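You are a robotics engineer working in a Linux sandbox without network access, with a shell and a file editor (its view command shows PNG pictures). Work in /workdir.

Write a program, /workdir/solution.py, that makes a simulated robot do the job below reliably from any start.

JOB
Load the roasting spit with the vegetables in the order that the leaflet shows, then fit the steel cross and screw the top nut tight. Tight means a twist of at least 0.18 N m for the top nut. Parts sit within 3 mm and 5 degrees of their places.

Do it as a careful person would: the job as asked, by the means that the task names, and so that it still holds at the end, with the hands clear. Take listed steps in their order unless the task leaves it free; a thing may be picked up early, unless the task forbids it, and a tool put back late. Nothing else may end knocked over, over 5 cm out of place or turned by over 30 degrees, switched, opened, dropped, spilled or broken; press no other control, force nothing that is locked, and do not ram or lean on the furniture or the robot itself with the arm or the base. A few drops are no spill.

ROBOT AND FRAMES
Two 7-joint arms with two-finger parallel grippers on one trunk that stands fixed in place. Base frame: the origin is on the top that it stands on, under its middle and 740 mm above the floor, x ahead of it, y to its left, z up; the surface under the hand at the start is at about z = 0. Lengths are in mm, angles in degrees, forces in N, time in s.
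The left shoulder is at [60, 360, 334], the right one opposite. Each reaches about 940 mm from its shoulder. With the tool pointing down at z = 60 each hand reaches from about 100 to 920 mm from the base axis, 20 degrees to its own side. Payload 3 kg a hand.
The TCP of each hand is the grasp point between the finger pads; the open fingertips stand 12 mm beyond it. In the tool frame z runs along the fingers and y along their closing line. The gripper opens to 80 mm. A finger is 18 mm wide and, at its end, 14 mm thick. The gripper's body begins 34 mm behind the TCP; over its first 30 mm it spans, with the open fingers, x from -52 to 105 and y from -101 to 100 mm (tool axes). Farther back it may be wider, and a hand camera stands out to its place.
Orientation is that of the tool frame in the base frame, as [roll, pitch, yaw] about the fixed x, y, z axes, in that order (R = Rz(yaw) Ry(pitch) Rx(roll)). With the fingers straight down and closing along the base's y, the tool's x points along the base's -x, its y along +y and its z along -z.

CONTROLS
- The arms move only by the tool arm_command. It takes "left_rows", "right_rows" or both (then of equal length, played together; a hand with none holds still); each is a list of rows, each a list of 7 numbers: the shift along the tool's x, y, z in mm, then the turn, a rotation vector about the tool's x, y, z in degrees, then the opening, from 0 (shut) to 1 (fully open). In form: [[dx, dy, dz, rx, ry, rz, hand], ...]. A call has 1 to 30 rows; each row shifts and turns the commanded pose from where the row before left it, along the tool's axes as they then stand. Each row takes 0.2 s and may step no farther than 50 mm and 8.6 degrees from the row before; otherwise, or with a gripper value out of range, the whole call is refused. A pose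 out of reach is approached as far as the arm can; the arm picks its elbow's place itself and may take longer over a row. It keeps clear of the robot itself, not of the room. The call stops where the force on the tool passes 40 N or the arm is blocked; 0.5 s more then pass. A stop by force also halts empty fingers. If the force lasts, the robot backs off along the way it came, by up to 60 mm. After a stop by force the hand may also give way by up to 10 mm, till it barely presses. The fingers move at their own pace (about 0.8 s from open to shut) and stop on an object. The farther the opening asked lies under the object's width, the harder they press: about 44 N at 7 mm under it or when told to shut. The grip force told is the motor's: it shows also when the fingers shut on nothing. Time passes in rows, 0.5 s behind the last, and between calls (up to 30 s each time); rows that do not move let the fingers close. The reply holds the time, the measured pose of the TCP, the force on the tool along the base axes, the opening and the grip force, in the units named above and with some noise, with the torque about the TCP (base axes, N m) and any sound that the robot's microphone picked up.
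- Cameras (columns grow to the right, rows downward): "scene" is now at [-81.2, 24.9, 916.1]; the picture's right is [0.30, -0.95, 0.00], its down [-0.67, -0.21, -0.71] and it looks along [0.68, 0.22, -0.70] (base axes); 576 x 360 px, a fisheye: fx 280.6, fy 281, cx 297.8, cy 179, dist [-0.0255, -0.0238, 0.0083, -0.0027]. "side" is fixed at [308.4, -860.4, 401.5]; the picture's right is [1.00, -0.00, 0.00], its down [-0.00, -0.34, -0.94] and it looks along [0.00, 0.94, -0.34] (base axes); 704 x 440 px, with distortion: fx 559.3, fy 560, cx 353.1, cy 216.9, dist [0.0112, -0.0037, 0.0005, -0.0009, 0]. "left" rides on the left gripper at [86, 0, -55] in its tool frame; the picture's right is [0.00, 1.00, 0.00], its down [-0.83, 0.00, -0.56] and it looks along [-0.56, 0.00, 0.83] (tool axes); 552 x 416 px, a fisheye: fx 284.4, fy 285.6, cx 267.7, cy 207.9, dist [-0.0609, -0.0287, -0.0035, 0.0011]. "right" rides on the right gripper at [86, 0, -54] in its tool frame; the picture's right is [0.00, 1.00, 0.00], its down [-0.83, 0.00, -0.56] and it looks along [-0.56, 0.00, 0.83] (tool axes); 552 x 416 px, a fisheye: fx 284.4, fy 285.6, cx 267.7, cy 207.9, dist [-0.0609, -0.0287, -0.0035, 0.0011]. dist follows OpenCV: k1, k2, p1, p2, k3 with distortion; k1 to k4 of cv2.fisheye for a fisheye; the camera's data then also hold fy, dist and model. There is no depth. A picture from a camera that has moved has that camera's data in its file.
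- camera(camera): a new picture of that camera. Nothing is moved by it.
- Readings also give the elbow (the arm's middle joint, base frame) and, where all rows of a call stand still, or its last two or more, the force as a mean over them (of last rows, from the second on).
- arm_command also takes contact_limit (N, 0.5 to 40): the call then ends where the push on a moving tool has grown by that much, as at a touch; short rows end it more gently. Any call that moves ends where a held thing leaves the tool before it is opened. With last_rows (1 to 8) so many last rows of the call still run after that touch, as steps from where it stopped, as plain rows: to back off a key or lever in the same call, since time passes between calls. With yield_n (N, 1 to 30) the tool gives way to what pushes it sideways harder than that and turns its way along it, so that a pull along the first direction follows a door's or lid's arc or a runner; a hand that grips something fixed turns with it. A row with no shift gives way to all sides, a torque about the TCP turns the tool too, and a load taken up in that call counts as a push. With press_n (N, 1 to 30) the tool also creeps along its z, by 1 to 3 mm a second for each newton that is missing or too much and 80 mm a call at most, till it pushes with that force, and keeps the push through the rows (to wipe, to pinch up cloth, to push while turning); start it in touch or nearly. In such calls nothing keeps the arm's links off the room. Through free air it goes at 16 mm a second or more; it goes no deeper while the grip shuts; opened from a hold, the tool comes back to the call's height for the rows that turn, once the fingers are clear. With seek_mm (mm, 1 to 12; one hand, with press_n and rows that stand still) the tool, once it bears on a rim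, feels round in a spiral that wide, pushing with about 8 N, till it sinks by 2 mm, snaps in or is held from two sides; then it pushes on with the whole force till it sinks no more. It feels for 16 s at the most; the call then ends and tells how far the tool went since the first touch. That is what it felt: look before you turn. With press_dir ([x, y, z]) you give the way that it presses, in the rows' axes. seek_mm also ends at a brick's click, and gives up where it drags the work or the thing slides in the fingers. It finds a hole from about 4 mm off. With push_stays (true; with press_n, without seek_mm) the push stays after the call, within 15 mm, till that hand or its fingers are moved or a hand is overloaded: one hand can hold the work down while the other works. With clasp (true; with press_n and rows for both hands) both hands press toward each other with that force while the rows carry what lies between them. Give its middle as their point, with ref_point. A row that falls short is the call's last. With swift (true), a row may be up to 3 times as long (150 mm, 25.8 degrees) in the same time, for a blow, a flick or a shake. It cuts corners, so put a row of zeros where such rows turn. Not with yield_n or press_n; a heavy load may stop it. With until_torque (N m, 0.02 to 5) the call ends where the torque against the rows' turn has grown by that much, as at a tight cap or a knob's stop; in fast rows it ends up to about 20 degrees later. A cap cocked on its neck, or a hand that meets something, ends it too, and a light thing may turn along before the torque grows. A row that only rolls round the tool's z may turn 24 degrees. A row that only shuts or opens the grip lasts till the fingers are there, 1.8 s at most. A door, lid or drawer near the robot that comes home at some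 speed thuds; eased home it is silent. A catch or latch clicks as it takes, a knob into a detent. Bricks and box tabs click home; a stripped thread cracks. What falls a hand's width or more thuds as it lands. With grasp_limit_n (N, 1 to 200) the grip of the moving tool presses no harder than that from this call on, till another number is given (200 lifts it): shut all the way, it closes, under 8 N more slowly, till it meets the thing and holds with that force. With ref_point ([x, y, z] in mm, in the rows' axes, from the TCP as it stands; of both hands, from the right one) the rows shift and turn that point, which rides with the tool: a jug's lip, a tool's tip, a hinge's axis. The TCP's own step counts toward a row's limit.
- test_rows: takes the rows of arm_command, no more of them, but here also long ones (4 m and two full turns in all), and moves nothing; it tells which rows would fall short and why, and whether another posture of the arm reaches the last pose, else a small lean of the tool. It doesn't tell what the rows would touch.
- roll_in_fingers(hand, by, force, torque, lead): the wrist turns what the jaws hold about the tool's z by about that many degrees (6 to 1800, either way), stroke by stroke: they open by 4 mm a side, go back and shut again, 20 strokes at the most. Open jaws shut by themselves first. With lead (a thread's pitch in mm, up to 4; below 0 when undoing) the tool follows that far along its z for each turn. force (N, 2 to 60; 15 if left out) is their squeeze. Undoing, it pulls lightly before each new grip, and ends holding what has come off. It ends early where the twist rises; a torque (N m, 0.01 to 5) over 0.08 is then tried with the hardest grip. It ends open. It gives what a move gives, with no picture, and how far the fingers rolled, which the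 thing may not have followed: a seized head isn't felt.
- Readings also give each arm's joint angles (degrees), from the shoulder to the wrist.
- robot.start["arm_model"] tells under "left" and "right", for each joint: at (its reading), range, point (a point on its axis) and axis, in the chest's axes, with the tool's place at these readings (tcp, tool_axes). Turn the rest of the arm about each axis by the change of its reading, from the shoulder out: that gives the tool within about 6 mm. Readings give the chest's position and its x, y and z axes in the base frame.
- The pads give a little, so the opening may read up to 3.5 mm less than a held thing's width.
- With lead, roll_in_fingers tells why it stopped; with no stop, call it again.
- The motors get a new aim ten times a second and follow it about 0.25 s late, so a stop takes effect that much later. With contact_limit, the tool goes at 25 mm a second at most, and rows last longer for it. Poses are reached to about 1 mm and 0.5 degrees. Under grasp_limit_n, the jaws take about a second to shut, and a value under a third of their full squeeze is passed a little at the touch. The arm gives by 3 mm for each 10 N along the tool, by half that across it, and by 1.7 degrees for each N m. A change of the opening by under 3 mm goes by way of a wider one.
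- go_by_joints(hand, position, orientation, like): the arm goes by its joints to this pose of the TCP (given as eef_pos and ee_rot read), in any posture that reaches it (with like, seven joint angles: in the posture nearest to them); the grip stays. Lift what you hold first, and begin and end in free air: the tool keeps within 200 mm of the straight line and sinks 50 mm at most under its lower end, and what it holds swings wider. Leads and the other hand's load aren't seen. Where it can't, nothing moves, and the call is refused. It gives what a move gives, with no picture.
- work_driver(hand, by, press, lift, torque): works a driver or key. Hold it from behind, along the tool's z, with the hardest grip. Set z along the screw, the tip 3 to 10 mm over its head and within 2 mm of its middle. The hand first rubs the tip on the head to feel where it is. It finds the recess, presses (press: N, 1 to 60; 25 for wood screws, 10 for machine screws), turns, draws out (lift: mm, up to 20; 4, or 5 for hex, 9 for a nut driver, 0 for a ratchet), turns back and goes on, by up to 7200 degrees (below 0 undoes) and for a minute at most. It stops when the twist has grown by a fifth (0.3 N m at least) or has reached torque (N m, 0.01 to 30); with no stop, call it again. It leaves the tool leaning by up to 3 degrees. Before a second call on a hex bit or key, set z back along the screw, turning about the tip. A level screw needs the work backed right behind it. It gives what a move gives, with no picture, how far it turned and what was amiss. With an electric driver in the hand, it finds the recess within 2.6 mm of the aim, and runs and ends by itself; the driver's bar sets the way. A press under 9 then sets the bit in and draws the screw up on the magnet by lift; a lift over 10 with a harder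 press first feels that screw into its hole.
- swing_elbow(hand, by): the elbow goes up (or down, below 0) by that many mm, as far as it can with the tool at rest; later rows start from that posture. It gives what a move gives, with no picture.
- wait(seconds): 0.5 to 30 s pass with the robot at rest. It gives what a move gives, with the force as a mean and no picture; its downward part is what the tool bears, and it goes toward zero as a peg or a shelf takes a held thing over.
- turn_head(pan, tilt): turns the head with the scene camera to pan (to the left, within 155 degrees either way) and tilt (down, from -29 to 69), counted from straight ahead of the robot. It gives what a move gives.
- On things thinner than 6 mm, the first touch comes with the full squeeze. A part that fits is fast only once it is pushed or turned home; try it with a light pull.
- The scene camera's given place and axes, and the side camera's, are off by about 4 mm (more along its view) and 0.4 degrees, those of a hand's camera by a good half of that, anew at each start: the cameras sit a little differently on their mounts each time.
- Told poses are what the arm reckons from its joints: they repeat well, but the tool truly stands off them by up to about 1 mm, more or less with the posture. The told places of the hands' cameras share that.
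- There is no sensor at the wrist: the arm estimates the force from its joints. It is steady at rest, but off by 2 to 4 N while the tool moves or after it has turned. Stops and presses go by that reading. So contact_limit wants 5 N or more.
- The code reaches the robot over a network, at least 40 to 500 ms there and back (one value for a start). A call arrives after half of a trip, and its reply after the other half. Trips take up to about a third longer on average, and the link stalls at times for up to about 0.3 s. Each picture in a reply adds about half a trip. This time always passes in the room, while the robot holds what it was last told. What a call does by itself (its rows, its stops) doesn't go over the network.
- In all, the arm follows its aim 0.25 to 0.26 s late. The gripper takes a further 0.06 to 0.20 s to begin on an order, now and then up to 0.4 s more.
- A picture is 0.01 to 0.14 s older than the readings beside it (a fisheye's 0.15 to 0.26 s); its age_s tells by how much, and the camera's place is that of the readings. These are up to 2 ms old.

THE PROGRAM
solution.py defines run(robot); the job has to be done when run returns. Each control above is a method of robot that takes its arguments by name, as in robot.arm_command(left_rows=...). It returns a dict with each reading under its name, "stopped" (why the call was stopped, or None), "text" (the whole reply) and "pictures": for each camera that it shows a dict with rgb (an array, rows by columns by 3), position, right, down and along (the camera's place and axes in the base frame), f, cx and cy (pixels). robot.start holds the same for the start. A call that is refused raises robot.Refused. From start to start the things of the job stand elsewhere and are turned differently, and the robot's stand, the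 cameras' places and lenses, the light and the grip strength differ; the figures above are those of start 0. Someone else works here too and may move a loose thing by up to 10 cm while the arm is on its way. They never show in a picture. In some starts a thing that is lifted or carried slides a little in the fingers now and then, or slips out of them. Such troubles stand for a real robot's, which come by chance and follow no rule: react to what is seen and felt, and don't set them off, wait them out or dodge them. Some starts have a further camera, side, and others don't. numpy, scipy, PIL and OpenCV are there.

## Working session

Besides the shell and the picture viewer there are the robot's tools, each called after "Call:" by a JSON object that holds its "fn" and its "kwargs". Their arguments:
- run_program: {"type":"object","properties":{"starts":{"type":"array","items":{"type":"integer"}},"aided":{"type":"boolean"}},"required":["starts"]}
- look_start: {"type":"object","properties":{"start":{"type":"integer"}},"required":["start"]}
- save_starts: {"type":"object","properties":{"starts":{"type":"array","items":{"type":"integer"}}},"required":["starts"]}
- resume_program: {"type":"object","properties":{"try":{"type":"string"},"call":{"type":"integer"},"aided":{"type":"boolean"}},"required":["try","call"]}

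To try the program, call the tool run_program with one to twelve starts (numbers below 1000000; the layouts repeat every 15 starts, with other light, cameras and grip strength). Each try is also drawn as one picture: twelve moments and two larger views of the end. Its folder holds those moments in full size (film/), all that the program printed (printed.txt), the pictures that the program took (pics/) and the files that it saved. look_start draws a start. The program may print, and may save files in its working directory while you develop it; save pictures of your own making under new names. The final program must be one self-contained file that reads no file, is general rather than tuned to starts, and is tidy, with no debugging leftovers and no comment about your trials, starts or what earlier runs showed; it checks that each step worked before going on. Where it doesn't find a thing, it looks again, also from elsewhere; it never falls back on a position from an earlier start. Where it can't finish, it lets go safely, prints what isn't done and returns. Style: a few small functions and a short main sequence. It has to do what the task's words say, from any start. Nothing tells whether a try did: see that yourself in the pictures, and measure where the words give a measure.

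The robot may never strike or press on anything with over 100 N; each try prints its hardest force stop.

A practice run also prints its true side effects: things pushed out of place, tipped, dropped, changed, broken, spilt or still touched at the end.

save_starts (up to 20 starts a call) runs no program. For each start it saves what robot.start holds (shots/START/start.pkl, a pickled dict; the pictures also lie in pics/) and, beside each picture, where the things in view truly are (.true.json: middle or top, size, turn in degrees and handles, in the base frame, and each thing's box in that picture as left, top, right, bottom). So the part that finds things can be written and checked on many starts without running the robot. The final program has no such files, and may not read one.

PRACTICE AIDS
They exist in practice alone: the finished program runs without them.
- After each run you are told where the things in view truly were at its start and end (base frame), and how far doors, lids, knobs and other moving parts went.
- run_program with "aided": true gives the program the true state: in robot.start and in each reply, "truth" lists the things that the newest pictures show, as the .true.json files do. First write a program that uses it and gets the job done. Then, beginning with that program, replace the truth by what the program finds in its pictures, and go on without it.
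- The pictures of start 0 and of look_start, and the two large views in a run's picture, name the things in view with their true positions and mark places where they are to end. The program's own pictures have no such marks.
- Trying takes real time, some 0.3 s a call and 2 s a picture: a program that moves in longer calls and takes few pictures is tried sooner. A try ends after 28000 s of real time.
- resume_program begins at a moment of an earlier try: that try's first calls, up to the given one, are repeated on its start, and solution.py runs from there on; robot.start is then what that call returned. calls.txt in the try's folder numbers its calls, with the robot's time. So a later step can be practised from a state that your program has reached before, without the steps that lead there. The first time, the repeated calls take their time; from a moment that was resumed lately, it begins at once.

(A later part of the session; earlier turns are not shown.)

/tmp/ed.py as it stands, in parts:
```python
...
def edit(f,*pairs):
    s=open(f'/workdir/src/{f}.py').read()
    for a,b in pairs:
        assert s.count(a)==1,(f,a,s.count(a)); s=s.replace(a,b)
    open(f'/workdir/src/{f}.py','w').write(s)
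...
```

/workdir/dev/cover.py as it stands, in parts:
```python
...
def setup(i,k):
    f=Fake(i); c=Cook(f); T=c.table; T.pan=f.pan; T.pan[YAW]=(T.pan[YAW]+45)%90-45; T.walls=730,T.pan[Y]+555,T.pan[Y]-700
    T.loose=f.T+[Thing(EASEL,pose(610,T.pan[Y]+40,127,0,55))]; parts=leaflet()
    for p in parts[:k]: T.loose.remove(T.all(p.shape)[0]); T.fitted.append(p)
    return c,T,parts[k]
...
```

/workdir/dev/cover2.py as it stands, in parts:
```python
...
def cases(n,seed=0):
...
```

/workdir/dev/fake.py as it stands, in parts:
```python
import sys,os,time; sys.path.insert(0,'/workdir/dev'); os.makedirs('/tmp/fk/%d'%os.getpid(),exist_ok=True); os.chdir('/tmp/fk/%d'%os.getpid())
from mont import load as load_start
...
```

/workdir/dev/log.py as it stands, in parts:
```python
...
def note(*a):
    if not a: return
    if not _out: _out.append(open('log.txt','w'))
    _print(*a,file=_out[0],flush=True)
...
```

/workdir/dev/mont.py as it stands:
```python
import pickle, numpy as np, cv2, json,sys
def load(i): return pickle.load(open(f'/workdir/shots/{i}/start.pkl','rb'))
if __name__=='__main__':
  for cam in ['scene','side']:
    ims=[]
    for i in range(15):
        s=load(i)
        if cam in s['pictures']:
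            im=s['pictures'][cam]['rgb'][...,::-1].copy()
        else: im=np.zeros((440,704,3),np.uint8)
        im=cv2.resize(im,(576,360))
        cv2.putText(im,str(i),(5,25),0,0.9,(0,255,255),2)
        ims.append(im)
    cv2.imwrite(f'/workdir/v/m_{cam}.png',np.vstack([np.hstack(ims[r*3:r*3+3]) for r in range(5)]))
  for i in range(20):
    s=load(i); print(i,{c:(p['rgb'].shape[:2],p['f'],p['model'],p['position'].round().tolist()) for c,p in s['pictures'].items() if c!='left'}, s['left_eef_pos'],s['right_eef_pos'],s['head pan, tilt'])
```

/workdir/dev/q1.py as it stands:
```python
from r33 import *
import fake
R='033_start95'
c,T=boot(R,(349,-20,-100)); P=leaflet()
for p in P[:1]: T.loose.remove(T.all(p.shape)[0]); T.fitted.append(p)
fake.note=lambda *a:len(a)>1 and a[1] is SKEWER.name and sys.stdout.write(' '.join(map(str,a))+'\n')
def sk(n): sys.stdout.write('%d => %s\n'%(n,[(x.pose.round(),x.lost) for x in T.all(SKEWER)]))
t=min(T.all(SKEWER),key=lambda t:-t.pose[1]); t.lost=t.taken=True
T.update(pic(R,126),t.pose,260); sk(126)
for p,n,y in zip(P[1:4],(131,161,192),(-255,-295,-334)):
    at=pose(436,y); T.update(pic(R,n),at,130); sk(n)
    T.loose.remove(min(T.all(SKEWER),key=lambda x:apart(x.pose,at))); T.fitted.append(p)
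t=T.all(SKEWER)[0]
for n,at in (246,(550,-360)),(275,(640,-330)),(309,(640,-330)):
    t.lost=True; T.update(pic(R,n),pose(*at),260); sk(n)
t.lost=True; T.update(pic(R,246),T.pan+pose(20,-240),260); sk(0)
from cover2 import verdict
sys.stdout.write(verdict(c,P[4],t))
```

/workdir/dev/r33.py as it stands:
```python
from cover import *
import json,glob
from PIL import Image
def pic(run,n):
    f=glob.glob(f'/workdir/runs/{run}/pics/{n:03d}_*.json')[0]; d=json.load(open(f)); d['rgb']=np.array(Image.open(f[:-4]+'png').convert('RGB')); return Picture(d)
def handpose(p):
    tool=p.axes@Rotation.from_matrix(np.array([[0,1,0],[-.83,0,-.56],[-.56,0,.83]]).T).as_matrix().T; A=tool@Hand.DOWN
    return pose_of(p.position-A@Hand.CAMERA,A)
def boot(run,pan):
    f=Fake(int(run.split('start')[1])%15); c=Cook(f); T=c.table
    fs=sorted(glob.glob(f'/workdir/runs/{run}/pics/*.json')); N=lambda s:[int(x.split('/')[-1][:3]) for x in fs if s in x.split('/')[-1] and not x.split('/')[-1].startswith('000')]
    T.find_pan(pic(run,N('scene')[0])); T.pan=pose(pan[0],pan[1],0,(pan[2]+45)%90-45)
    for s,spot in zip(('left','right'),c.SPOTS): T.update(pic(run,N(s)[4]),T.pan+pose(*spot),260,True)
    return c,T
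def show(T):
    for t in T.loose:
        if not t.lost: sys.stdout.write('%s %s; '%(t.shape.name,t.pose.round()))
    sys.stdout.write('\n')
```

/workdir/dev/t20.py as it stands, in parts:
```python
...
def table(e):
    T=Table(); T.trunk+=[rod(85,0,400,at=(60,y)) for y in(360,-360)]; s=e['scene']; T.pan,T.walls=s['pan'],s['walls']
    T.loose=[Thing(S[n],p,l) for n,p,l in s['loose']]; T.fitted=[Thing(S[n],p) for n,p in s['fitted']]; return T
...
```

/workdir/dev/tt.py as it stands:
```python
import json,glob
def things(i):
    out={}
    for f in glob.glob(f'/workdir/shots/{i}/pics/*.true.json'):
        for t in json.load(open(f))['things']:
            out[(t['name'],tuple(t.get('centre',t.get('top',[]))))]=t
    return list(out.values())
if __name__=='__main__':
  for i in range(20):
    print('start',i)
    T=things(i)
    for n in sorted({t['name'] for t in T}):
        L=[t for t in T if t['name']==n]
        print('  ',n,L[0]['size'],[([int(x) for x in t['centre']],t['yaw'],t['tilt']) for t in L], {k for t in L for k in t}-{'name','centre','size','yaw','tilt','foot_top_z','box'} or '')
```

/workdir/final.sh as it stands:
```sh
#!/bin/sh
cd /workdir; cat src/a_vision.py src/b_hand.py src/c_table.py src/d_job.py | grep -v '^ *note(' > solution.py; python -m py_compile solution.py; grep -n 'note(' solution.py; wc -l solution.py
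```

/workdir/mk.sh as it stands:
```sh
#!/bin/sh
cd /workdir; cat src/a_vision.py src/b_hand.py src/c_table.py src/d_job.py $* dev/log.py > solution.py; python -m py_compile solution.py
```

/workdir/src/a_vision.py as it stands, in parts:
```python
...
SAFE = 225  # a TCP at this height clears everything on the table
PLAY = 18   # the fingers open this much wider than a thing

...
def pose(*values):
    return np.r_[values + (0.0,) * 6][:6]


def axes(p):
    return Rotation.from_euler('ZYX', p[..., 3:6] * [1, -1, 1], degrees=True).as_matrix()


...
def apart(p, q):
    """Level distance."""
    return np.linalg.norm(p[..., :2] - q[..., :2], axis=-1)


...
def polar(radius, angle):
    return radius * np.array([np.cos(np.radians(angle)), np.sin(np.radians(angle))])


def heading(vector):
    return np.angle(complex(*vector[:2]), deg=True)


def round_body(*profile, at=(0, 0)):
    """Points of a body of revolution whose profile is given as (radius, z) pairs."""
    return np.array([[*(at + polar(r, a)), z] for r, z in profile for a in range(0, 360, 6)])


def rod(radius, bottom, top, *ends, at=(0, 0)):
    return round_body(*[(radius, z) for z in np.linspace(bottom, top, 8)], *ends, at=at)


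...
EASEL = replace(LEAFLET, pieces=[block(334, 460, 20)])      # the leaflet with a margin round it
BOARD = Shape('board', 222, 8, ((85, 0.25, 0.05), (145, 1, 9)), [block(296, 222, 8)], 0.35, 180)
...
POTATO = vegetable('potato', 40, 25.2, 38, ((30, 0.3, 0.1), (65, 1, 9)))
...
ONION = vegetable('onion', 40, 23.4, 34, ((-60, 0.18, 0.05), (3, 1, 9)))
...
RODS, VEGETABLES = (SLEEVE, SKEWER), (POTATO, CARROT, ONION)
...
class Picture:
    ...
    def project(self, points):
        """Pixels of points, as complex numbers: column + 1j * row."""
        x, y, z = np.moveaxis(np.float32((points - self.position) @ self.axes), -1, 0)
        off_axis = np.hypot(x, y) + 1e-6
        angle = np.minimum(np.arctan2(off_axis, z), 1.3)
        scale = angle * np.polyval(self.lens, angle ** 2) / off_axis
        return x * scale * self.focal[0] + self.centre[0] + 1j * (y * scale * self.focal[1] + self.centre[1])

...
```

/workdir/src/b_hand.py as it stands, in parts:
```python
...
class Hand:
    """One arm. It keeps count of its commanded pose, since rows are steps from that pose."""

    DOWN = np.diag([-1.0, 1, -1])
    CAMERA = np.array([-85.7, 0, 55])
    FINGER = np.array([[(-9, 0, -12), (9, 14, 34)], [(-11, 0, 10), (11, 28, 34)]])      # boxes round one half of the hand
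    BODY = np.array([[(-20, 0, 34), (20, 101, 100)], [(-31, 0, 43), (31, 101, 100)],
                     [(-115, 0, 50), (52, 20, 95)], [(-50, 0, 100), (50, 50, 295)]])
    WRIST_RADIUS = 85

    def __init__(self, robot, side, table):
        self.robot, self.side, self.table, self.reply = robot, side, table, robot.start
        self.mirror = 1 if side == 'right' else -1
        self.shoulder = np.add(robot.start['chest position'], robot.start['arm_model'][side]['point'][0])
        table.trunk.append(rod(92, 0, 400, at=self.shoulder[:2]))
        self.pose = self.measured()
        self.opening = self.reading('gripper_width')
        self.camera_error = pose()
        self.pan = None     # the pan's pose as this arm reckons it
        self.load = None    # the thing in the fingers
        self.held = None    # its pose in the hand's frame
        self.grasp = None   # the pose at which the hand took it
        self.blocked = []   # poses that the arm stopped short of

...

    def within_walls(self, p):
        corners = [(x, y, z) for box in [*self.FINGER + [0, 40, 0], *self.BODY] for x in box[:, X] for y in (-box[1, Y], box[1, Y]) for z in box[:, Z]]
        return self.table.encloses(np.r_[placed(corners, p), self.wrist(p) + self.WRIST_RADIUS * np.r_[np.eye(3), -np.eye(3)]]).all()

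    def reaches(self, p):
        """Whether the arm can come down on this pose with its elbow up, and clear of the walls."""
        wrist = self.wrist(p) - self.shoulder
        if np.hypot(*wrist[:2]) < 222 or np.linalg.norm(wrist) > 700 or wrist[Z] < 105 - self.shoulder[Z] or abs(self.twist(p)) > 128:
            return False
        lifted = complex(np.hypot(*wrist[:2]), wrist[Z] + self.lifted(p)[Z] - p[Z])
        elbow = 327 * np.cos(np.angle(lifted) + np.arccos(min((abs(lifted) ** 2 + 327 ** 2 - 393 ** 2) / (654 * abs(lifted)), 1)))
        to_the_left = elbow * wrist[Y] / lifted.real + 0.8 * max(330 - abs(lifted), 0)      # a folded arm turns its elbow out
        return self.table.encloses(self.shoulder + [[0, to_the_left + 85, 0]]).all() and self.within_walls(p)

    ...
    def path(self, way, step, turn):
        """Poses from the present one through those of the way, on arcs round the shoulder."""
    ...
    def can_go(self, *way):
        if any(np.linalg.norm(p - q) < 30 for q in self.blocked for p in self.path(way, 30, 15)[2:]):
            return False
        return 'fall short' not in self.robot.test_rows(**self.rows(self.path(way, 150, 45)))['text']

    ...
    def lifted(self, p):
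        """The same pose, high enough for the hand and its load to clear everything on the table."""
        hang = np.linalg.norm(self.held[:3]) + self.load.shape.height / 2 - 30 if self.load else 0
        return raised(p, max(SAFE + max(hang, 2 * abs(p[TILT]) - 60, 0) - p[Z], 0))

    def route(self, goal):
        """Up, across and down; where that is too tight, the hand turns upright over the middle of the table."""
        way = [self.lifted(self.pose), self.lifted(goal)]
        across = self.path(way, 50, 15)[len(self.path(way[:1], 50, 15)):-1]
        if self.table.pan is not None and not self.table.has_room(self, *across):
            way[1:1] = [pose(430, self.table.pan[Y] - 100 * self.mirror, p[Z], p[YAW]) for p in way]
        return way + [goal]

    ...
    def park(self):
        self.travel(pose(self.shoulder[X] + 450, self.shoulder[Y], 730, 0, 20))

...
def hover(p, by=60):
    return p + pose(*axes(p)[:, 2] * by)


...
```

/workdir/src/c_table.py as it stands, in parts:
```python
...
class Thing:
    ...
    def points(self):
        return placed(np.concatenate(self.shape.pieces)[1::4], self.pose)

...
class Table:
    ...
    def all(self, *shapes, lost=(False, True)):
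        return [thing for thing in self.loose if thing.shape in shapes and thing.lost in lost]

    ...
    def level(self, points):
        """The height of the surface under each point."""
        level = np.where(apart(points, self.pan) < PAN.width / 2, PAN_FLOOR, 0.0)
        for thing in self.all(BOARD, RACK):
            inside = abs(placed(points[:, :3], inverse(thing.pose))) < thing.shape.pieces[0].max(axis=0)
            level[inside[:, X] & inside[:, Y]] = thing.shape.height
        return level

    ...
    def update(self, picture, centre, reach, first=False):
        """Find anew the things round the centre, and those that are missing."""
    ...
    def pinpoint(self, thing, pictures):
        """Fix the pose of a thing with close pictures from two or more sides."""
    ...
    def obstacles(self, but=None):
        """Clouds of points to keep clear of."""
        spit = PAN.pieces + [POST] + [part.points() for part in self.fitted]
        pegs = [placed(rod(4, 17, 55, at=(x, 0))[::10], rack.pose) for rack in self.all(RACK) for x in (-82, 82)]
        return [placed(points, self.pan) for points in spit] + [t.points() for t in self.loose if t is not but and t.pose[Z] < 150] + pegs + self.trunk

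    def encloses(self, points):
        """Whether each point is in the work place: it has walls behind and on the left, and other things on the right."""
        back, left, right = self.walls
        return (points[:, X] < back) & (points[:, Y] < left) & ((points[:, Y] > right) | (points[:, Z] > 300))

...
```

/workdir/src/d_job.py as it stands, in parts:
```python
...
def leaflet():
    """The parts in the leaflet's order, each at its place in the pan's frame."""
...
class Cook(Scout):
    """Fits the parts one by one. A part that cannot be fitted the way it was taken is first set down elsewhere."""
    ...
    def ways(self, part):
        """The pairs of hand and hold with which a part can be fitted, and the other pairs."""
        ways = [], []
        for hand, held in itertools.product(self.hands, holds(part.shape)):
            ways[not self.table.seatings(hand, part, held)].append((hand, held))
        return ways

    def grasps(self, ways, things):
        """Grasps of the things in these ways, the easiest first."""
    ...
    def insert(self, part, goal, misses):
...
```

```bash
cd /workdir; python - <<'E'
import sys
sys.path.insert(0,'/workdir/dev'); from ed import *
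edit('b_hand',('''    def within_walls(self, p):
''','''    def bend(self, p):
        """How far the hand is bent down from the line of the forearm; bent back, it makes the arm swing round."""
        up, wrist = axes(p)[:, 2], self.wrist(p) - self.shoulder
        span = complex(np.hypot(*wrist[:2]), wrist[Z])
        slope = np.degrees(corner(self.FOREARM, abs(span), self.UPPER_ARM) - np.angle(span))
        return 78 - slope + heading([up[Z], up[:2] @ polar(1, heading(wrist))])

    def within_walls(self, p):
'''),
("    WRIST_RADIUS = 85\n","    UPPER_ARM, FOREARM, WRIST_RADIUS = 327, 393, 85\n"),
("elbow = 327 * np.cos(np.angle(lifted) + np.arccos(min((abs(lifted) ** 2 + 327 ** 2 - 393 ** 2) / (654 * abs(lifted)), 1)))",
 "elbow = self.UPPER_ARM * np.cos(np.angle(lifted) + corner(self.UPPER_ARM, abs(lifted), self.FOREARM))"),
("return self.table.encloses(self.shoulder + [[0, to_the_left + 85, 0]]).all() and","return self.bend(p) > BEND and self.table.encloses(self.shoulder + [[0, to_the_left + 85, 0]]).all() and"))
edit('a_vision',('''def round_body(''','''def corner(side, other, opposite):
    """The angle between two sides of a triangle, in radians."""
    return np.arccos(min((side ** 2 + other ** 2 - opposite ** 2) / (2 * side * other), 1))


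def round_body('''),("PLAY = 18 ","BEND = -8\nPLAY = 18 "))
E
./mk.sh; cat dev/c2.sh; cat > dev/q4.py <<'E'
from r33 import *
import fake
R='033_start89'
c,T=boot(R,(275,-15,-100)); P=leaflet()
W=lambda *a:sys.stdout.write(' '.join(map(str,a))+'\n')
h=c.hands[0]
for p,q in ([384,133,145,-35,15,0],5),([408,-23,215,-5,0,0],44),([314,433,240,-44,-30,0],70),([411,116,23,7,25,-17],-27): W(h.bend(pose(*p)),q)
t=Thing(POTATO,pose(170,370,20,0,0,90)); T.loose=[x for x in T.loose if x.shape not in VEGETABLES+RODS]+[t,Thing(ONION,pose(382,316,25))]; t.lost=t.taken=True; T.fitted=P[:15]
T.update(pic(R,557),t.pose,130); W(t.pose,t.lost); T.pinpoint(t,[pic(R,n) for n in (562,568,593)]); W(t.pose,t.lost,apart(t.pose,h.shoulder),h.shoulder)
ims=[]
for n in 562,568,610:
    p=pic(R,n); im=np.uint8(np.clip(p.rgb*200,0,255))[...,::-1].copy()
    for pts,col in (round_body((92,0),at=h.shoulder[:2]),(0,0,255)),(round_body((74,0),(60,140),at=h.shoulder[:2]),(255,0,0)),(round_body((100,0),at=h.shoulder[:2]-[65,0]),(0,160,0)),(t.points(),(0,0,0)):
        for z in p.project(pts): cv2.circle(im,(int(z.real),int(z.imag)),1,col,-1)
    ims.append(im)
cv2.imwrite('/workdir/v/a.png',np.hstack(ims))
a,b=c.ways(P[15])
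for r in 92,78,70:
    T.trunk[1]=rod(r,0,400,at=h.shoulder[:2]); W(r,[(x[0].side,x[2].round(),x[3].round()) for x in c.grasps(a+b,[t])])
E
cat > dev/q5.py <<'E'
from cover import *
import fake,pickle
W=lambda *a:sys.stdout.write(' '.join(map(str,a))+'\n')
fake.BEND=-99; rng=np.random.default_rng(0); t0=time.time(); out=[]
def ev(c,part,t):
    a,b=c.ways(part); g=[x[0].bend(x[3]) for w in (a,b) for x in c.grasps(w,[t])]
    return (g[0],max(g)) if g else (np.nan,np.nan)
if sys.argv[1]=='v':
  while time.time()-t0<70:
    i=int(rng.choice([0,1,2,3,4,5,6,7,8,9,11,13,14])); k=int(rng.integers(5,17)); c,T,part=setup(i,k); t=T.all(part.shape)[0]; a=t.pose[:2].copy(); w=c.ways(part); c.ways=lambda p:w
    for _ in range(4):
        t.pose=pose(*(a+(T.pan[:2]-a)*rng.uniform(0,.8)+rng.normal(0,50,2)),0,rng.uniform(0,360),0,90); L=T.level(t.points()); t.pose[Z]=L.max()+part.shape.width/2
        O=np.concatenate(T.obstacles(t)); O=O[O[:,Z]>8.5]
        if np.ptp(L)>0 or KDTree(O[:,:2]).query(t.points()[:,:2])[0].min()<3: continue
        out.append(ev(c,part,t))
        if not out[-1][1]>-8: W(i,k,part.shape.name,t.pose.round(),np.round(out[-1]),'dpan',apart(t.pose,T.pan).round())
else:
  for i,k,p in pickle.load(open('/workdir/dev/cases.pkl','rb')):
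    if time.time()-t0>70: break
    c,T,part=setup(i,k); t=T.all(part.shape)[0]; t.pose=p; out.append(ev(c,part,t))
o=np.array(out); W(len(o),'none',np.isnan(o[:,0]).sum(),[(b,int((o[:,0]<b).sum()),int((o[:,1]<b).sum())) for b in(5,0,-8,-15,-22)])
E
cd dev; export OMP_NUM_THREADS=1; (python q4.py; python q5.py r) > /tmp/q4.txt 2>&1 & python q5.py v; python q1.py | grep -v '^R\|fit'; wait; echo; cat /tmp/q4.txt
```

```text
export OMP_NUM_THREADS=1; cd /workdir/dev; (timeout 550 python cover2.py 0 "$1" >/tmp/c0 2>&1 & timeout 550 python cover2.py 1 "$1" >/tmp/c1 2>&1; wait); cat /tmp/c0 /tmp/c1
8 9 carrot [170. 402.  16. 131.   0.  90.] [nan nan] dpan 171.0
48 none 1 [(5, 7, 0), (0, 6, 0), (-8, 3, 0), (-15, 1, 0), (-22, 1, 0)]
126 => [(array([ 434., -259.,   81.,  -86.,    2.,   -1.]), False), (array([ 434., -300.,   81.,  -86.,    2.,   -2.]), False), (array([ 438., -338.,   81.,  -86.,    3.,   -2.]), False), (array([ 387., -144.,    3.,   75.,    0.,   90.]), False)]
131 => [(array([ 434., -254.,   81.,  -86.,   -1.,   -0.]), False), (array([ 437., -294.,   81.,  -86.,   -0.,   -0.]), False), (array([ 439., -334.,   81.,  -86.,   -0.,   -1.]), False), (array([ 391., -144.,    3.,   75.,    0.,   90.]), False)]
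161 => [(array([ 436., -293.,   81.,  -86.,   -1.,   -1.]), False), (array([ 440., -334.,   81.,  -86.,   -0.,   -0.]), False), (array([ 391., -144.,    3.,   75.,    0.,   90.]), np.False_)]
192 => [(array([ 438., -334.,   81.,  -86.,   -1.,   -2.]), False), (array([ 391., -144.,    3.,   75.,    0.,   90.]), np.False_)]
246 => [(array([ 408., -150.,    3.,   75.,    0.,   90.]), False)]
275 => [(array([ 477., -301.,    3.,    2.,    0.,   90.]), False)]
309 => [(array([ 520., -107.,    3.,    2.,    0.,   90.]), False)]
0 => [(array([ 387., -145.,    3.,   75.,    0.,   90.]), False)]
  drag right [ 343. -137.   18.   75.    0.    0.] [ 58. -16.] room 5.1
awkdrag

4.537417434185553 5
43.63184889853368 44
70.10062313694365 70
-41.05026283632816 -27
[166.5 369.8  20.  -31.6   0.   90. ] False
[ 165.2  370.7   19.3 -239.4    0.    62.9] False 105.73467079755646 [ 60.  360.  334.2]
92 []
78 [('right', array([ 0.,  0., -5.,  0., 40.,  0.]), array([167., 371.,  24., 223.,  21., -14.])), ('right', array([  0.,   0.,  -5.,   0.,   0., -90.]), array([167., 371.,  24., 191.,  25.,   0.])), ('right', array([  0.,   0.,  -5.,   0.,   0., -90.]), array([167., 371.,  24., 181.,  25.,   0.])), ('right', array([  0.,   0.,  -5.,   0.,   0., -90.]), array([167., 369.,  24., 141.,  25.,   0.]))]
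70 [('right', array([ 0.,  0., -5.,  0., 40.,  0.]), array([167., 371.,  24., 223.,  21., -14.])), ('right', array([ 0.,  0., -5.,  0., 46.,  0.]), array([167., 371.,  24., 221.,  16., -14.])), ('right', array([  0.,   0.,  -5.,   0.,   0., -90.]), array([167., 371.,  24., 191.,  25.,   0.])), ('right', array([  0.,   0.,  -5.,   0.,   0., -90.]), array([167., 371.,  24., 181.,  25.,   0.])), ('right', array([  0.,   0.,  -5.,   0.,   0., -90.]), array([167., 369.,  24., 141.,  25.,   0.]))]
25 none 4 [(5, 4, 0), (0, 2, 0), (-8, 0, 0), (-15, 0, 0), (-22, 0, 0)]
```

View /workdir/v/a.png

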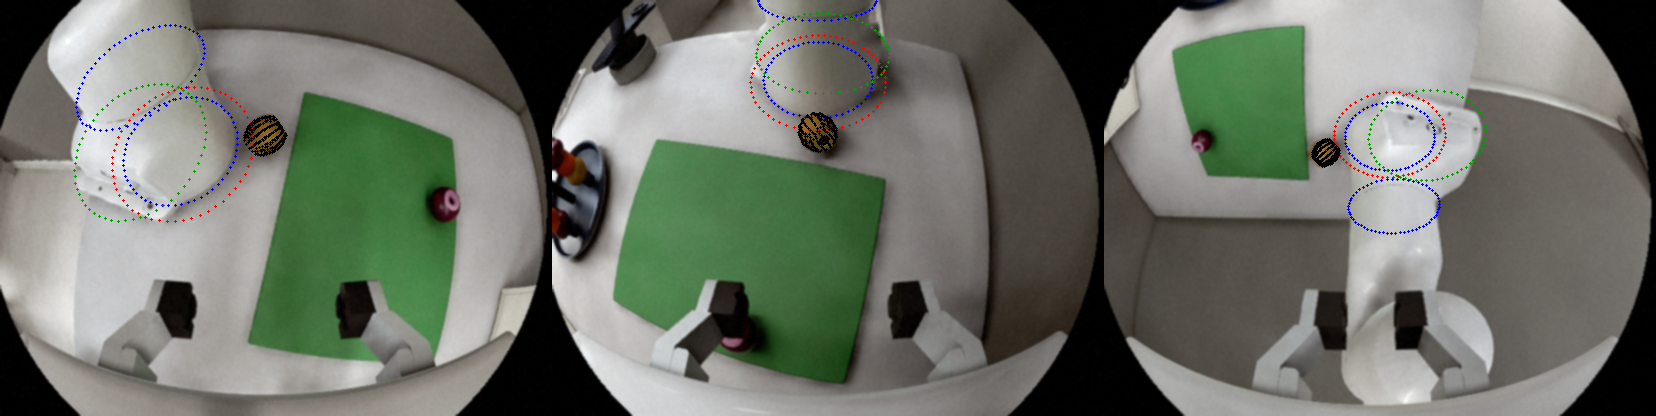

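```bash
cd /workdir; python - <<'E'
import sys
sys.path.insert(0,'/workdir/dev'); from ed import *
edit('b_hand',("self.bend(p) > BEND","self.bend(p) > -5"),("rod(92, 0, 400, at","rod(76, 0, 400, at"),("np.hypot(*wrist[:2]) < 222","np.hypot(*wrist[:2]) < RMIN"))
edit('a_vision',("BEND = -8\n","RMIN = 205\n"))
E
cat > dev/probe89.py <<'E'


def run(robot):
    cook = Cook(robot); T = cook.table
    for hand in cook.hands:
        hand.opening = 58
        hand.park()
    T.pan = pose(275, -15, 0, -10); T.walls = 736, 540, -715
    P = leaflet(); T.fitted = P[:15]
    t = Thing(POTATO, pose())
    T.loose = [Thing(BOARD, pose(301, 290, 4, -96)), Thing(EASEL, pose(581, 60, 127, 2, 60)), t]
    a, b = cook.ways(P[15])
    for xy in (165, 371), (185, 380), (165, 310), (160, 430):
        t.pose = pose(*xy, 19.3, -239.4, 0, 62.9)
        note('CASE', xy)
        for hand, _, held, g in list(cook.grasps(a + b, [t]))[-8:]:
            way = hand.route(hover(g)) + [g, hand.lifted(g)]
            note('G', hand.side, held[4:].round(), g.round(), [len(hand.path(way[:k + 1], 150, 45)) - 1 for k in range(len(way))])
            hand.can_go(*way)
E
./mk.sh dev/probe89.py
```

```text
(no output)
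```

Call:
{"fn": "run_program", "kwargs": {"starts": [89], "aided": true}}

```text
start 89: the program ran to its end; ended at 23 s after 28 calls; force stops 0; side effects: none; picture: runs/036_start89/film.png
truly, at the start (base frame, mm): spit pan middle [275.0, -15.0, 88.0], turned -100.0 degrees; post sleeve middle [406.0, -389.0, 101.0], turned -87.0 degrees; skewer middle [399.0, -223.0, 81.0], turned -87.0 degrees; new potato middle [219.0, 187.0, 27.0], turned -96.0 degrees; carrot chunk middle [292.0, 176.0, 22.0], turned -96.0 degrees; red onion middle [365.0, 165.0, 25.0], turned -96.0 degrees; skewer middle [401.0, -263.0, 81.0], turned -87.0 degrees; red onion middle [367.0, 241.0, 25.0], turned -16.0 degrees; carrot chunk middle [294.0, 252.0, 22.0], turned -16.0 degrees; new potato middle [221.0, 263.0, 27.0], turned -16.0 degrees; skewer middle [403.0, -303.0, 81.0], turned -87.0 degrees; new potato middle [235.0, 338.0, 27.0], turned 64.0 degrees; carrot chunk middle [309.0, 327.0, 22.0], turned 64.0 degrees; red onion middle [382.0, 316.0, 25.0], turned 64.0 degrees; skewer middle [405.0, -343.0, 81.0], turned -87.0 degrees; red onion middle [384.0, 392.0, 25.0], turned 144.0 degrees
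truly, at the end (base frame, mm): spit pan middle [275.0, -15.0, 88.0], turned -100.0 degrees; post sleeve middle [406.0, -389.0, 101.0], turned -87.0 degrees; skewer middle [399.0, -223.0, 81.0], turned -87.0 degrees; new potato middle [219.0, 187.0, 27.0], turned -96.0 degrees; carrot chunk middle [292.0, 176.0, 22.0], turned -96.0 degrees; red onion middle [365.0, 165.0, 25.0], turned -96.0 degrees; skewer middle [401.0, -263.0, 81.0], turned -87.0 degrees; red onion middle [367.0, 241.0, 25.0], turned -16.0 degrees; carrot chunk middle [294.0, 252.0, 22.0], turned -16.0 degrees; new potato middle [221.0, 263.0, 27.0], turned -16.0 degrees; skewer middle [403.0, -303.0, 81.0], turned -87.0 degrees; new potato middle [235.0, 338.0, 27.0], turned 64.0 degrees; carrot chunk middle [309.0, 327.0, 22.0], turned 64.0 degrees; red onion middle [382.0, 316.0, 25.0], turned 64.0 degrees; skewer middle [405.0, -343.0, 81.0], turned -87.0 degrees; red onion middle [384.0, 392.0, 25.0], turned 144.0 degrees
```

```bash
cd /workdir; d=$(ls -d runs/*_start89 | tail -1); grep -v ' arm_\| go_b' $d/log.txt | cut -c1-420
```

```text
CASE (165, 371)
G right [40.  0.] [167. 371.  24. 223.  21. -14.] [1, 10, 11, 12, 14]
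   #7 test_rows right right hand would fall short: row 12, 13, 14 (row 12: the arm would meet the other arm; short by 46.0 mm and 0.0 degrees; no clear posture reaches the last pose from here; it does with the tool turned by [10.0, 9.0, -5.0] degrees about the base axes)
G right [46.  0.] [167. 371.  24. 221.  16. -14.] [1, 10, 11, 12, 14]
   #8 test_rows right right hand would fall short: row 11, 12, 13, 14 (row 11: the arm would meet the robot's body; short by 14.0 mm and 0.0 degrees; no clear posture reaches the last pose from here; it does with the tool turned by [11.0, 10.0, -4.0] degrees about the base axes)
G left [  0. -90.] [169. 372.  23.  21. -50.   0.] [1, 6, 8, 9, 11]
   #9 test_rows left left hand would fall short: row 9, 10, 11 (row 9: the arm would meet the robot's body; short by 24.0 mm and 0.0 degrees; another posture of the arm reaches the last pose)
G left [  0. -90.] [169. 372.  23.  11. -50.   0.] [1, 6, 8, 9, 11]
   #10 test_rows left left hand would fall short: row 9, 10, 11 (row 9: the arm would meet the robot's body; short by 21.0 mm and 0.0 degrees; another posture of the arm reaches the last pose)
G left [  0. -90.] [169. 371.  23.   1. -50.   0.] [1, 6, 8, 9, 11]
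   #11 test_rows left left hand would fall short: row 9, 10, 11 (row 9: the arm would meet the robot's body; short by 23.0 mm and 0.0 degrees; another posture of the arm reaches the last pose)
G right [  0. -90.] [167. 371.  24. 191.  25.   0.] [1, 10, 11, 12, 14]
   #12 test_rows right right hand would fall short: row 12, 13, 14 (row 12: the arm would meet the robot's body; short by 49.0 mm and 0.0 degrees; another posture of the arm reaches the last pose)
G right [  0. -90.] [167. 371.  24. 181.  25.   0.] [1, 10, 11, 12, 14]
   #13 test_rows right right hand would fall short: row 12, 13, 14 (row 12: the arm would meet the robot's body; short by 51.0 mm and 0.0 degrees; another posture of the arm reaches the last pose)
G right [  0. -90.] [167. 370.  24. 141.  25.   0.] [1, 9, 10, 11, 13]
   #14 test_rows right right hand would fall short: row 10, 11, 12, 13 (row 10: the arm would meet the robot's body; short by 86.0 mm and 0.0 degrees; no clear posture reaches the last pose from here; it does with the tool turned by [-11.0, 9.0, 6.0] degrees about the base axes)
CASE (185, 380)
G left [  0. -90.] [189. 381.  23.  21. -50.   0.] [1, 6, 8, 9, 11]
   #15 test_rows left every row is in reach
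G left [  0. -90.] [189. 381.  23.  11. -50.   0.] [1, 6, 8, 9, 11]
   #16 test_rows left every row is in reach
G left [  0. -90.] [189. 379.  23.  -9. -50.   0.] [1, 6, 8, 9, 11]
   #17 test_rows left every row is in reach
G right [  0. -90.] [187. 380.  24. 171.  25.   0.] [1, 10, 11, 12, 14]
   #18 test_rows right right hand would fall short: row 12, 13, 14 (row 12: the arm would meet the robot's body; short by 7.0 mm and 0.0 degrees; another posture of the arm reaches the last pose)
G right [  0. -90.] [187. 379.  24. 141.  25.   0.] [1, 9, 10, 11, 13]
   #19 test_rows right right hand would fall short: row 11, 12, 13 (row 11: the arm would meet the robot's body; short by 44.0 mm and 0.0 degrees; another posture of the arm reaches the last pose)
G right [  0. -90.] [187. 379.  24. 151.  25.   0.] [1, 9, 10, 11, 13]
   #20 test_rows right right hand would fall short: row 11, 12, 13 (row 11: the arm would meet the robot's body; short by 10.0 mm and 0.0 degrees; another posture of the arm reaches the last pose)
CASE (165, 310)
G right [  0. -90.] [166. 308.  24. 121.  25.   0.] [1, 9, 10, 11, 13]
   #21 test_rows right right hand would fall short: row 11, 12, 13 (row 11: the arm would meet the robot's body; short by 51.0 mm and 0.0 degrees; no clear posture reaches the last pose from here; it does with the tool turned by [4.0, 14.0, 4.0] degrees about the base axes)
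G right [  0. -90.] [167. 310.  24. 191.  25.   0.] [1, 9, 10, 11, 13]
   #22 test_rows right right hand would fall short: row 11, 12, 13 (row 11: the arm would meet the robot's body; short by 50.0 mm and 0.0 degrees; another posture of the arm reaches the last pose)
G right [  0. -90.] [167. 311.  24. 201.  25.   0.] [1, 9, 10, 11, 13]
   #23 test_rows right right hand would fall short: row 11, 12, 13 (row 11: the arm would meet the robot's body; short by 55.0 mm and 0.0 degrees; another posture of the arm reaches the last pose)
G left [  0. -90.] [169. 311.  23.  21. -50.   0.] [1, 6, 8, 9, 11]
   #24 test_rows left left hand would fall short: row 9, 10, 11 (row 9: the arm would meet the robot's body; short by 33.0 mm and 0.0 degrees; another posture of the arm reaches the last pose)
G left [  0. -90.] [169. 311.  23.  11. -50.   0.] [1, 6, 8, 9, 11]
   #25 test_rows left left hand would fall short: row 9, 10, 11 (row 9: the arm would meet the robot's body; short by 23.0 mm and 0.0 degrees; another posture of the arm reaches the last pose)
G left [  0. -90.] [169. 310.  23.   1. -50.   0.] [1, 6, 8, 9, 11]
   #26 test_rows left left hand would fall short: row 9, 10, 11 (row 9: the arm would meet the robot's body; short by 16.0 mm and 0.0 degrees; another posture of the arm reaches the last pose)
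CASE (160, 430)
G left [  0. -90.] [164. 430.  23.   1. -50.   0.] [1, 6, 8, 9, 11]
   #27 test_rows left left hand would fall short: row 10, 11 (row 10: the arm would meet the robot's body; short by 117.0 mm and 0.0 degrees; another posture of the arm reaches the last pose)
G left [  0. -90.] [164. 429.  23.  -9. -50.   0.] [1, 6, 8, 9, 11]
   #28 test_rows left left hand would fall short: row 9, 10, 11 (row 9: the arm would meet the robot's body; short by 21.0 mm and 0.0 degrees; another posture of the arm reaches the last pose)
```

```bash
cd /workdir; python - <<'E'
import sys
sys.path.insert(0,'/workdir/dev'); from ed import *
edit('b_hand',("rod(76, 0, 400, at","rod(92, 0, 400, at"),("np.hypot(*wrist[:2]) < RMIN","np.hypot(*wrist[:2]) < 222"))
edit('a_vision',("RMIN = 205\n",""))
E
./mk.sh; diff -r old/src_033 src; cd dev; export OMP_NUM_THREADS=1; (SLIP=1,7 timeout 280 python fake.py 7 | tail -4) & (SLIP=2,9 timeout 280 python fake.py 5 | tail -4); wait; wc -l /tmp/q3.txt; head -30 /tmp/q3.txt
```

```text
diff -r old/src_033/a_vision.py src/a_vision.py
71a72,76
> def corner(side, other, opposite):
>     """The angle between two sides of a triangle, in radians."""
>     return np.arccos(min((side ** 2 + other ** 2 - opposite ** 2) / (2 * side * other), 1))
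> 
> 
diff -r old/src_033/b_hand.py src/b_hand.py
21c21
<     WRIST_RADIUS = 85
---
>     UPPER_ARM, FOREARM, WRIST_RADIUS = 327, 393, 85
59a60,66
>     def bend(self, p):
>         """How far the hand is bent down from the line of the forearm; bent back, it makes the arm swing round."""
>         up, wrist = axes(p)[:, 2], self.wrist(p) - self.shoulder
>         span = complex(np.hypot(*wrist[:2]), wrist[Z])
>         slope = np.degrees(corner(self.FOREARM, abs(span), self.UPPER_ARM) - np.angle(span))
>         return 78 - slope + heading([up[Z], up[:2] @ polar(1, heading(wrist))])
> 
70c77
<         elbow = 327 * np.cos(np.angle(lifted) + np.arccos(min((abs(lifted) ** 2 + 327 ** 2 - 393 ** 2) / (654 * abs(lifted)), 1)))
---
>         elbow = self.UPPER_ARM * np.cos(np.angle(lifted) + corner(self.UPPER_ARM, abs(lifted), self.FOREARM))
72c79
<         return self.table.encloses(self.shoulder + [[0, to_the_left + 85, 0]]).all() and self.within_walls(p)
---
>         return self.bend(p) > -5 and self.table.encloses(self.shoulder + [[0, to_the_left + 85, 0]]).all() and self.within_walls(p)
diff -r old/src_033/c_table.py src/c_table.py
98c98
<         for shape in filter(self.missing, STOCK):
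---
>         for shape in filter(self.missing, [*STOCK, SKEWER]):    # upright skewers first: their edges can pass for lying ones
103a104
>             found = [p for p in found if not fallen_rod(shape, p)] or found
149c150
<         poses = poses[(picture.coloured(shape, poses[:, :3]) > 0.3) & self.encloses(poses) & (poses[:, X] > 100) & ~end_on]
---
>         poses = poses[(picture.coloured(shape, poses[:, :3]) > 0.3) & self.encloses(poses + pose(25)) & (poses[:, X] > 100) & ~end_on]
diff -r old/src_033/d_job.py src/d_job.py
89,94c89,92
<     def search(self, shape, everywhere):
<         """Look for the missing things of a kind where they were last and, if asked, all round the pan."""
<         spots = [thing.pose for thing in self.table.missing(shape) if thing.pose[Z] > 0]
<         for centre in spots + [self.table.pan + pose(*spot) for spot in self.SPOTS if everywhere]:
<             if self.table.missing(shape):
<                 self.survey(sorted(self.hands, key=lambda hand: self.effort(hand, centre)), centre, next(self.turns))
---
>     def search(self, shape, spots):
>         """Look at one spot after the other while things of a kind are missing."""
>         while self.table.missing(shape) and (centre := next(spots, None)) is not None:
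>             self.survey(sorted(self.hands, key=lambda hand: self.effort(hand, centre)), centre, next(self.turns))
186,187c184,187
<         for everywhere in False, True, True, True:
<             self.search(shape, everywhere)
---
>         tour = (self.table.pan + pose(*spot) for spot in itertools.cycle(self.SPOTS))
>         for last_places, further in (True, 0), (True, 3), (False, 5), (False, 5), (False, 5), (False, 5), (False, 5):
>             last = [thing.pose for thing in self.table.missing(shape) if last_places and thing.pose[Z] > 0]
>             self.search(shape, itertools.chain(last, itertools.islice(tour, further)))
   drop sleeve [324.2 -61.9   9.    8.2   0.   90. ]
   drop onion [293.9 737.8  28.   14.8   0.   52. ]
Done: the spit is loaded and its nut is tight.
layout 7 clock 891 lifts 24 cpu 147
   lies [ 462.4 -132.9    3.    89.7    0.    90. ]
   drop potato [289.9 193.8  28.   14.8   0.   90. ]
Done: the spit is loaded and its nut is tight.
layout 5 clock 938 lifts 23 cpu 217
67 /tmp/q3.txt
017_start32 560 l [74, 38, 6, 126, 9, -4, -18] 19 3 arm_
017_start35 533 r [36, -3, 18, 169, 5, -6, -1] 134 3 arm_
017_start38 193 l [-138, -57, 108, 145, 63, 40, 54] 87 6 go_b
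017_start38 359 l [63, -15, -125, 169, 17, -18, -39] 83 5 arm_
017_start41 507 r [110, -3, -42, 165, 60, -5, -56] 134 3 arm_
018_start52 419 l [50, 16, -2, 168, -9, -4, -4] 19 3 arm_
018_start53 263 l [-135, -64, 106, 145, 69, 46, 51] 86 6 go_b
018_start53 274 l [-77, -66, 78, 145, 47, 79, 97] 225 2 arm_
018_start53 429 l [62, -15, -125, 169, 17, -18, -39] 83 6 arm_
023_start0 645 r [50, 17, -9, 146, 143, 4, -189] 52 5 arm_
023_start0 678 r [88, 22, -41, 151, 125, 12, -162] 53 5 arm_
023_start0 1474 r [25, 13, 9, 170, 5, -23, -55] 70 2 arm_
023_start0 1477 r [6, 26, 17, 156, -23, -7, -39] 14 5 go_b
023_start10 282 r [134, -30, -99, 168, 48, -19, -127] 92 2 arm_
023_start10 312 r [136, -27, -99, 167, 47, -18, -126] 94 2 arm_
023_start5 221 r [-16, -18, 89, 123, -13, 64, 75] 313 2 go_b
023_start5 266 l [-10, -51, 112, 165, 60, 28, 37] 75 7 go_b
023_start5 305 l [-9, -54, 112, 164, 61, 30, 38] 75 7 go_b
023_start5 518 l [-19, -44, 114, 155, 134, 26, -118] 67 14 NEVER
023_start8 1840 r [-86, -29, 142, 158, -19, -33, 2] 67 6 arm_
023_start8 1871 r [-86, -29, 142, 158, -18, -33, 1] 68 6 arm_
023_start8 1903 r [-89, -29, 143, 158, -20, -33, 1] 68 5 go_b
023_start8 1910 r [-28, -26, 101, 125, 14, 73, -37] 225 2 go_b
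023_start9 218 r [68, 32, -21, 136, -51, -5, 18] 20 4 arm_
023_start9 277 r [70, 32, -22, 138, -39, -6, 7] 20 4 arm_
024_start62 574 l [75, 39, 6, 126, 11, -4, -20] 18 3 arm_
024_start67 497 r [68, 27, -34, 151, -81, -9, 120] 15 3 arm_
024_start67 598 l [-64, -41, 74, 146, 27, 67, 119] 224 3 arm_
024_start68 208 l [73, 22, -118, 150, -1, 40, 89] 225 14 go_b
024_start68 367 l [64, -15, -126, 169, 17, -18, -38] 83 5 arm_
```

```bash
cd /workdir; ./final.sh; cp solution.py old/final_037.py; cp -r src old/src_037
```

```text
1227 solution.py
```

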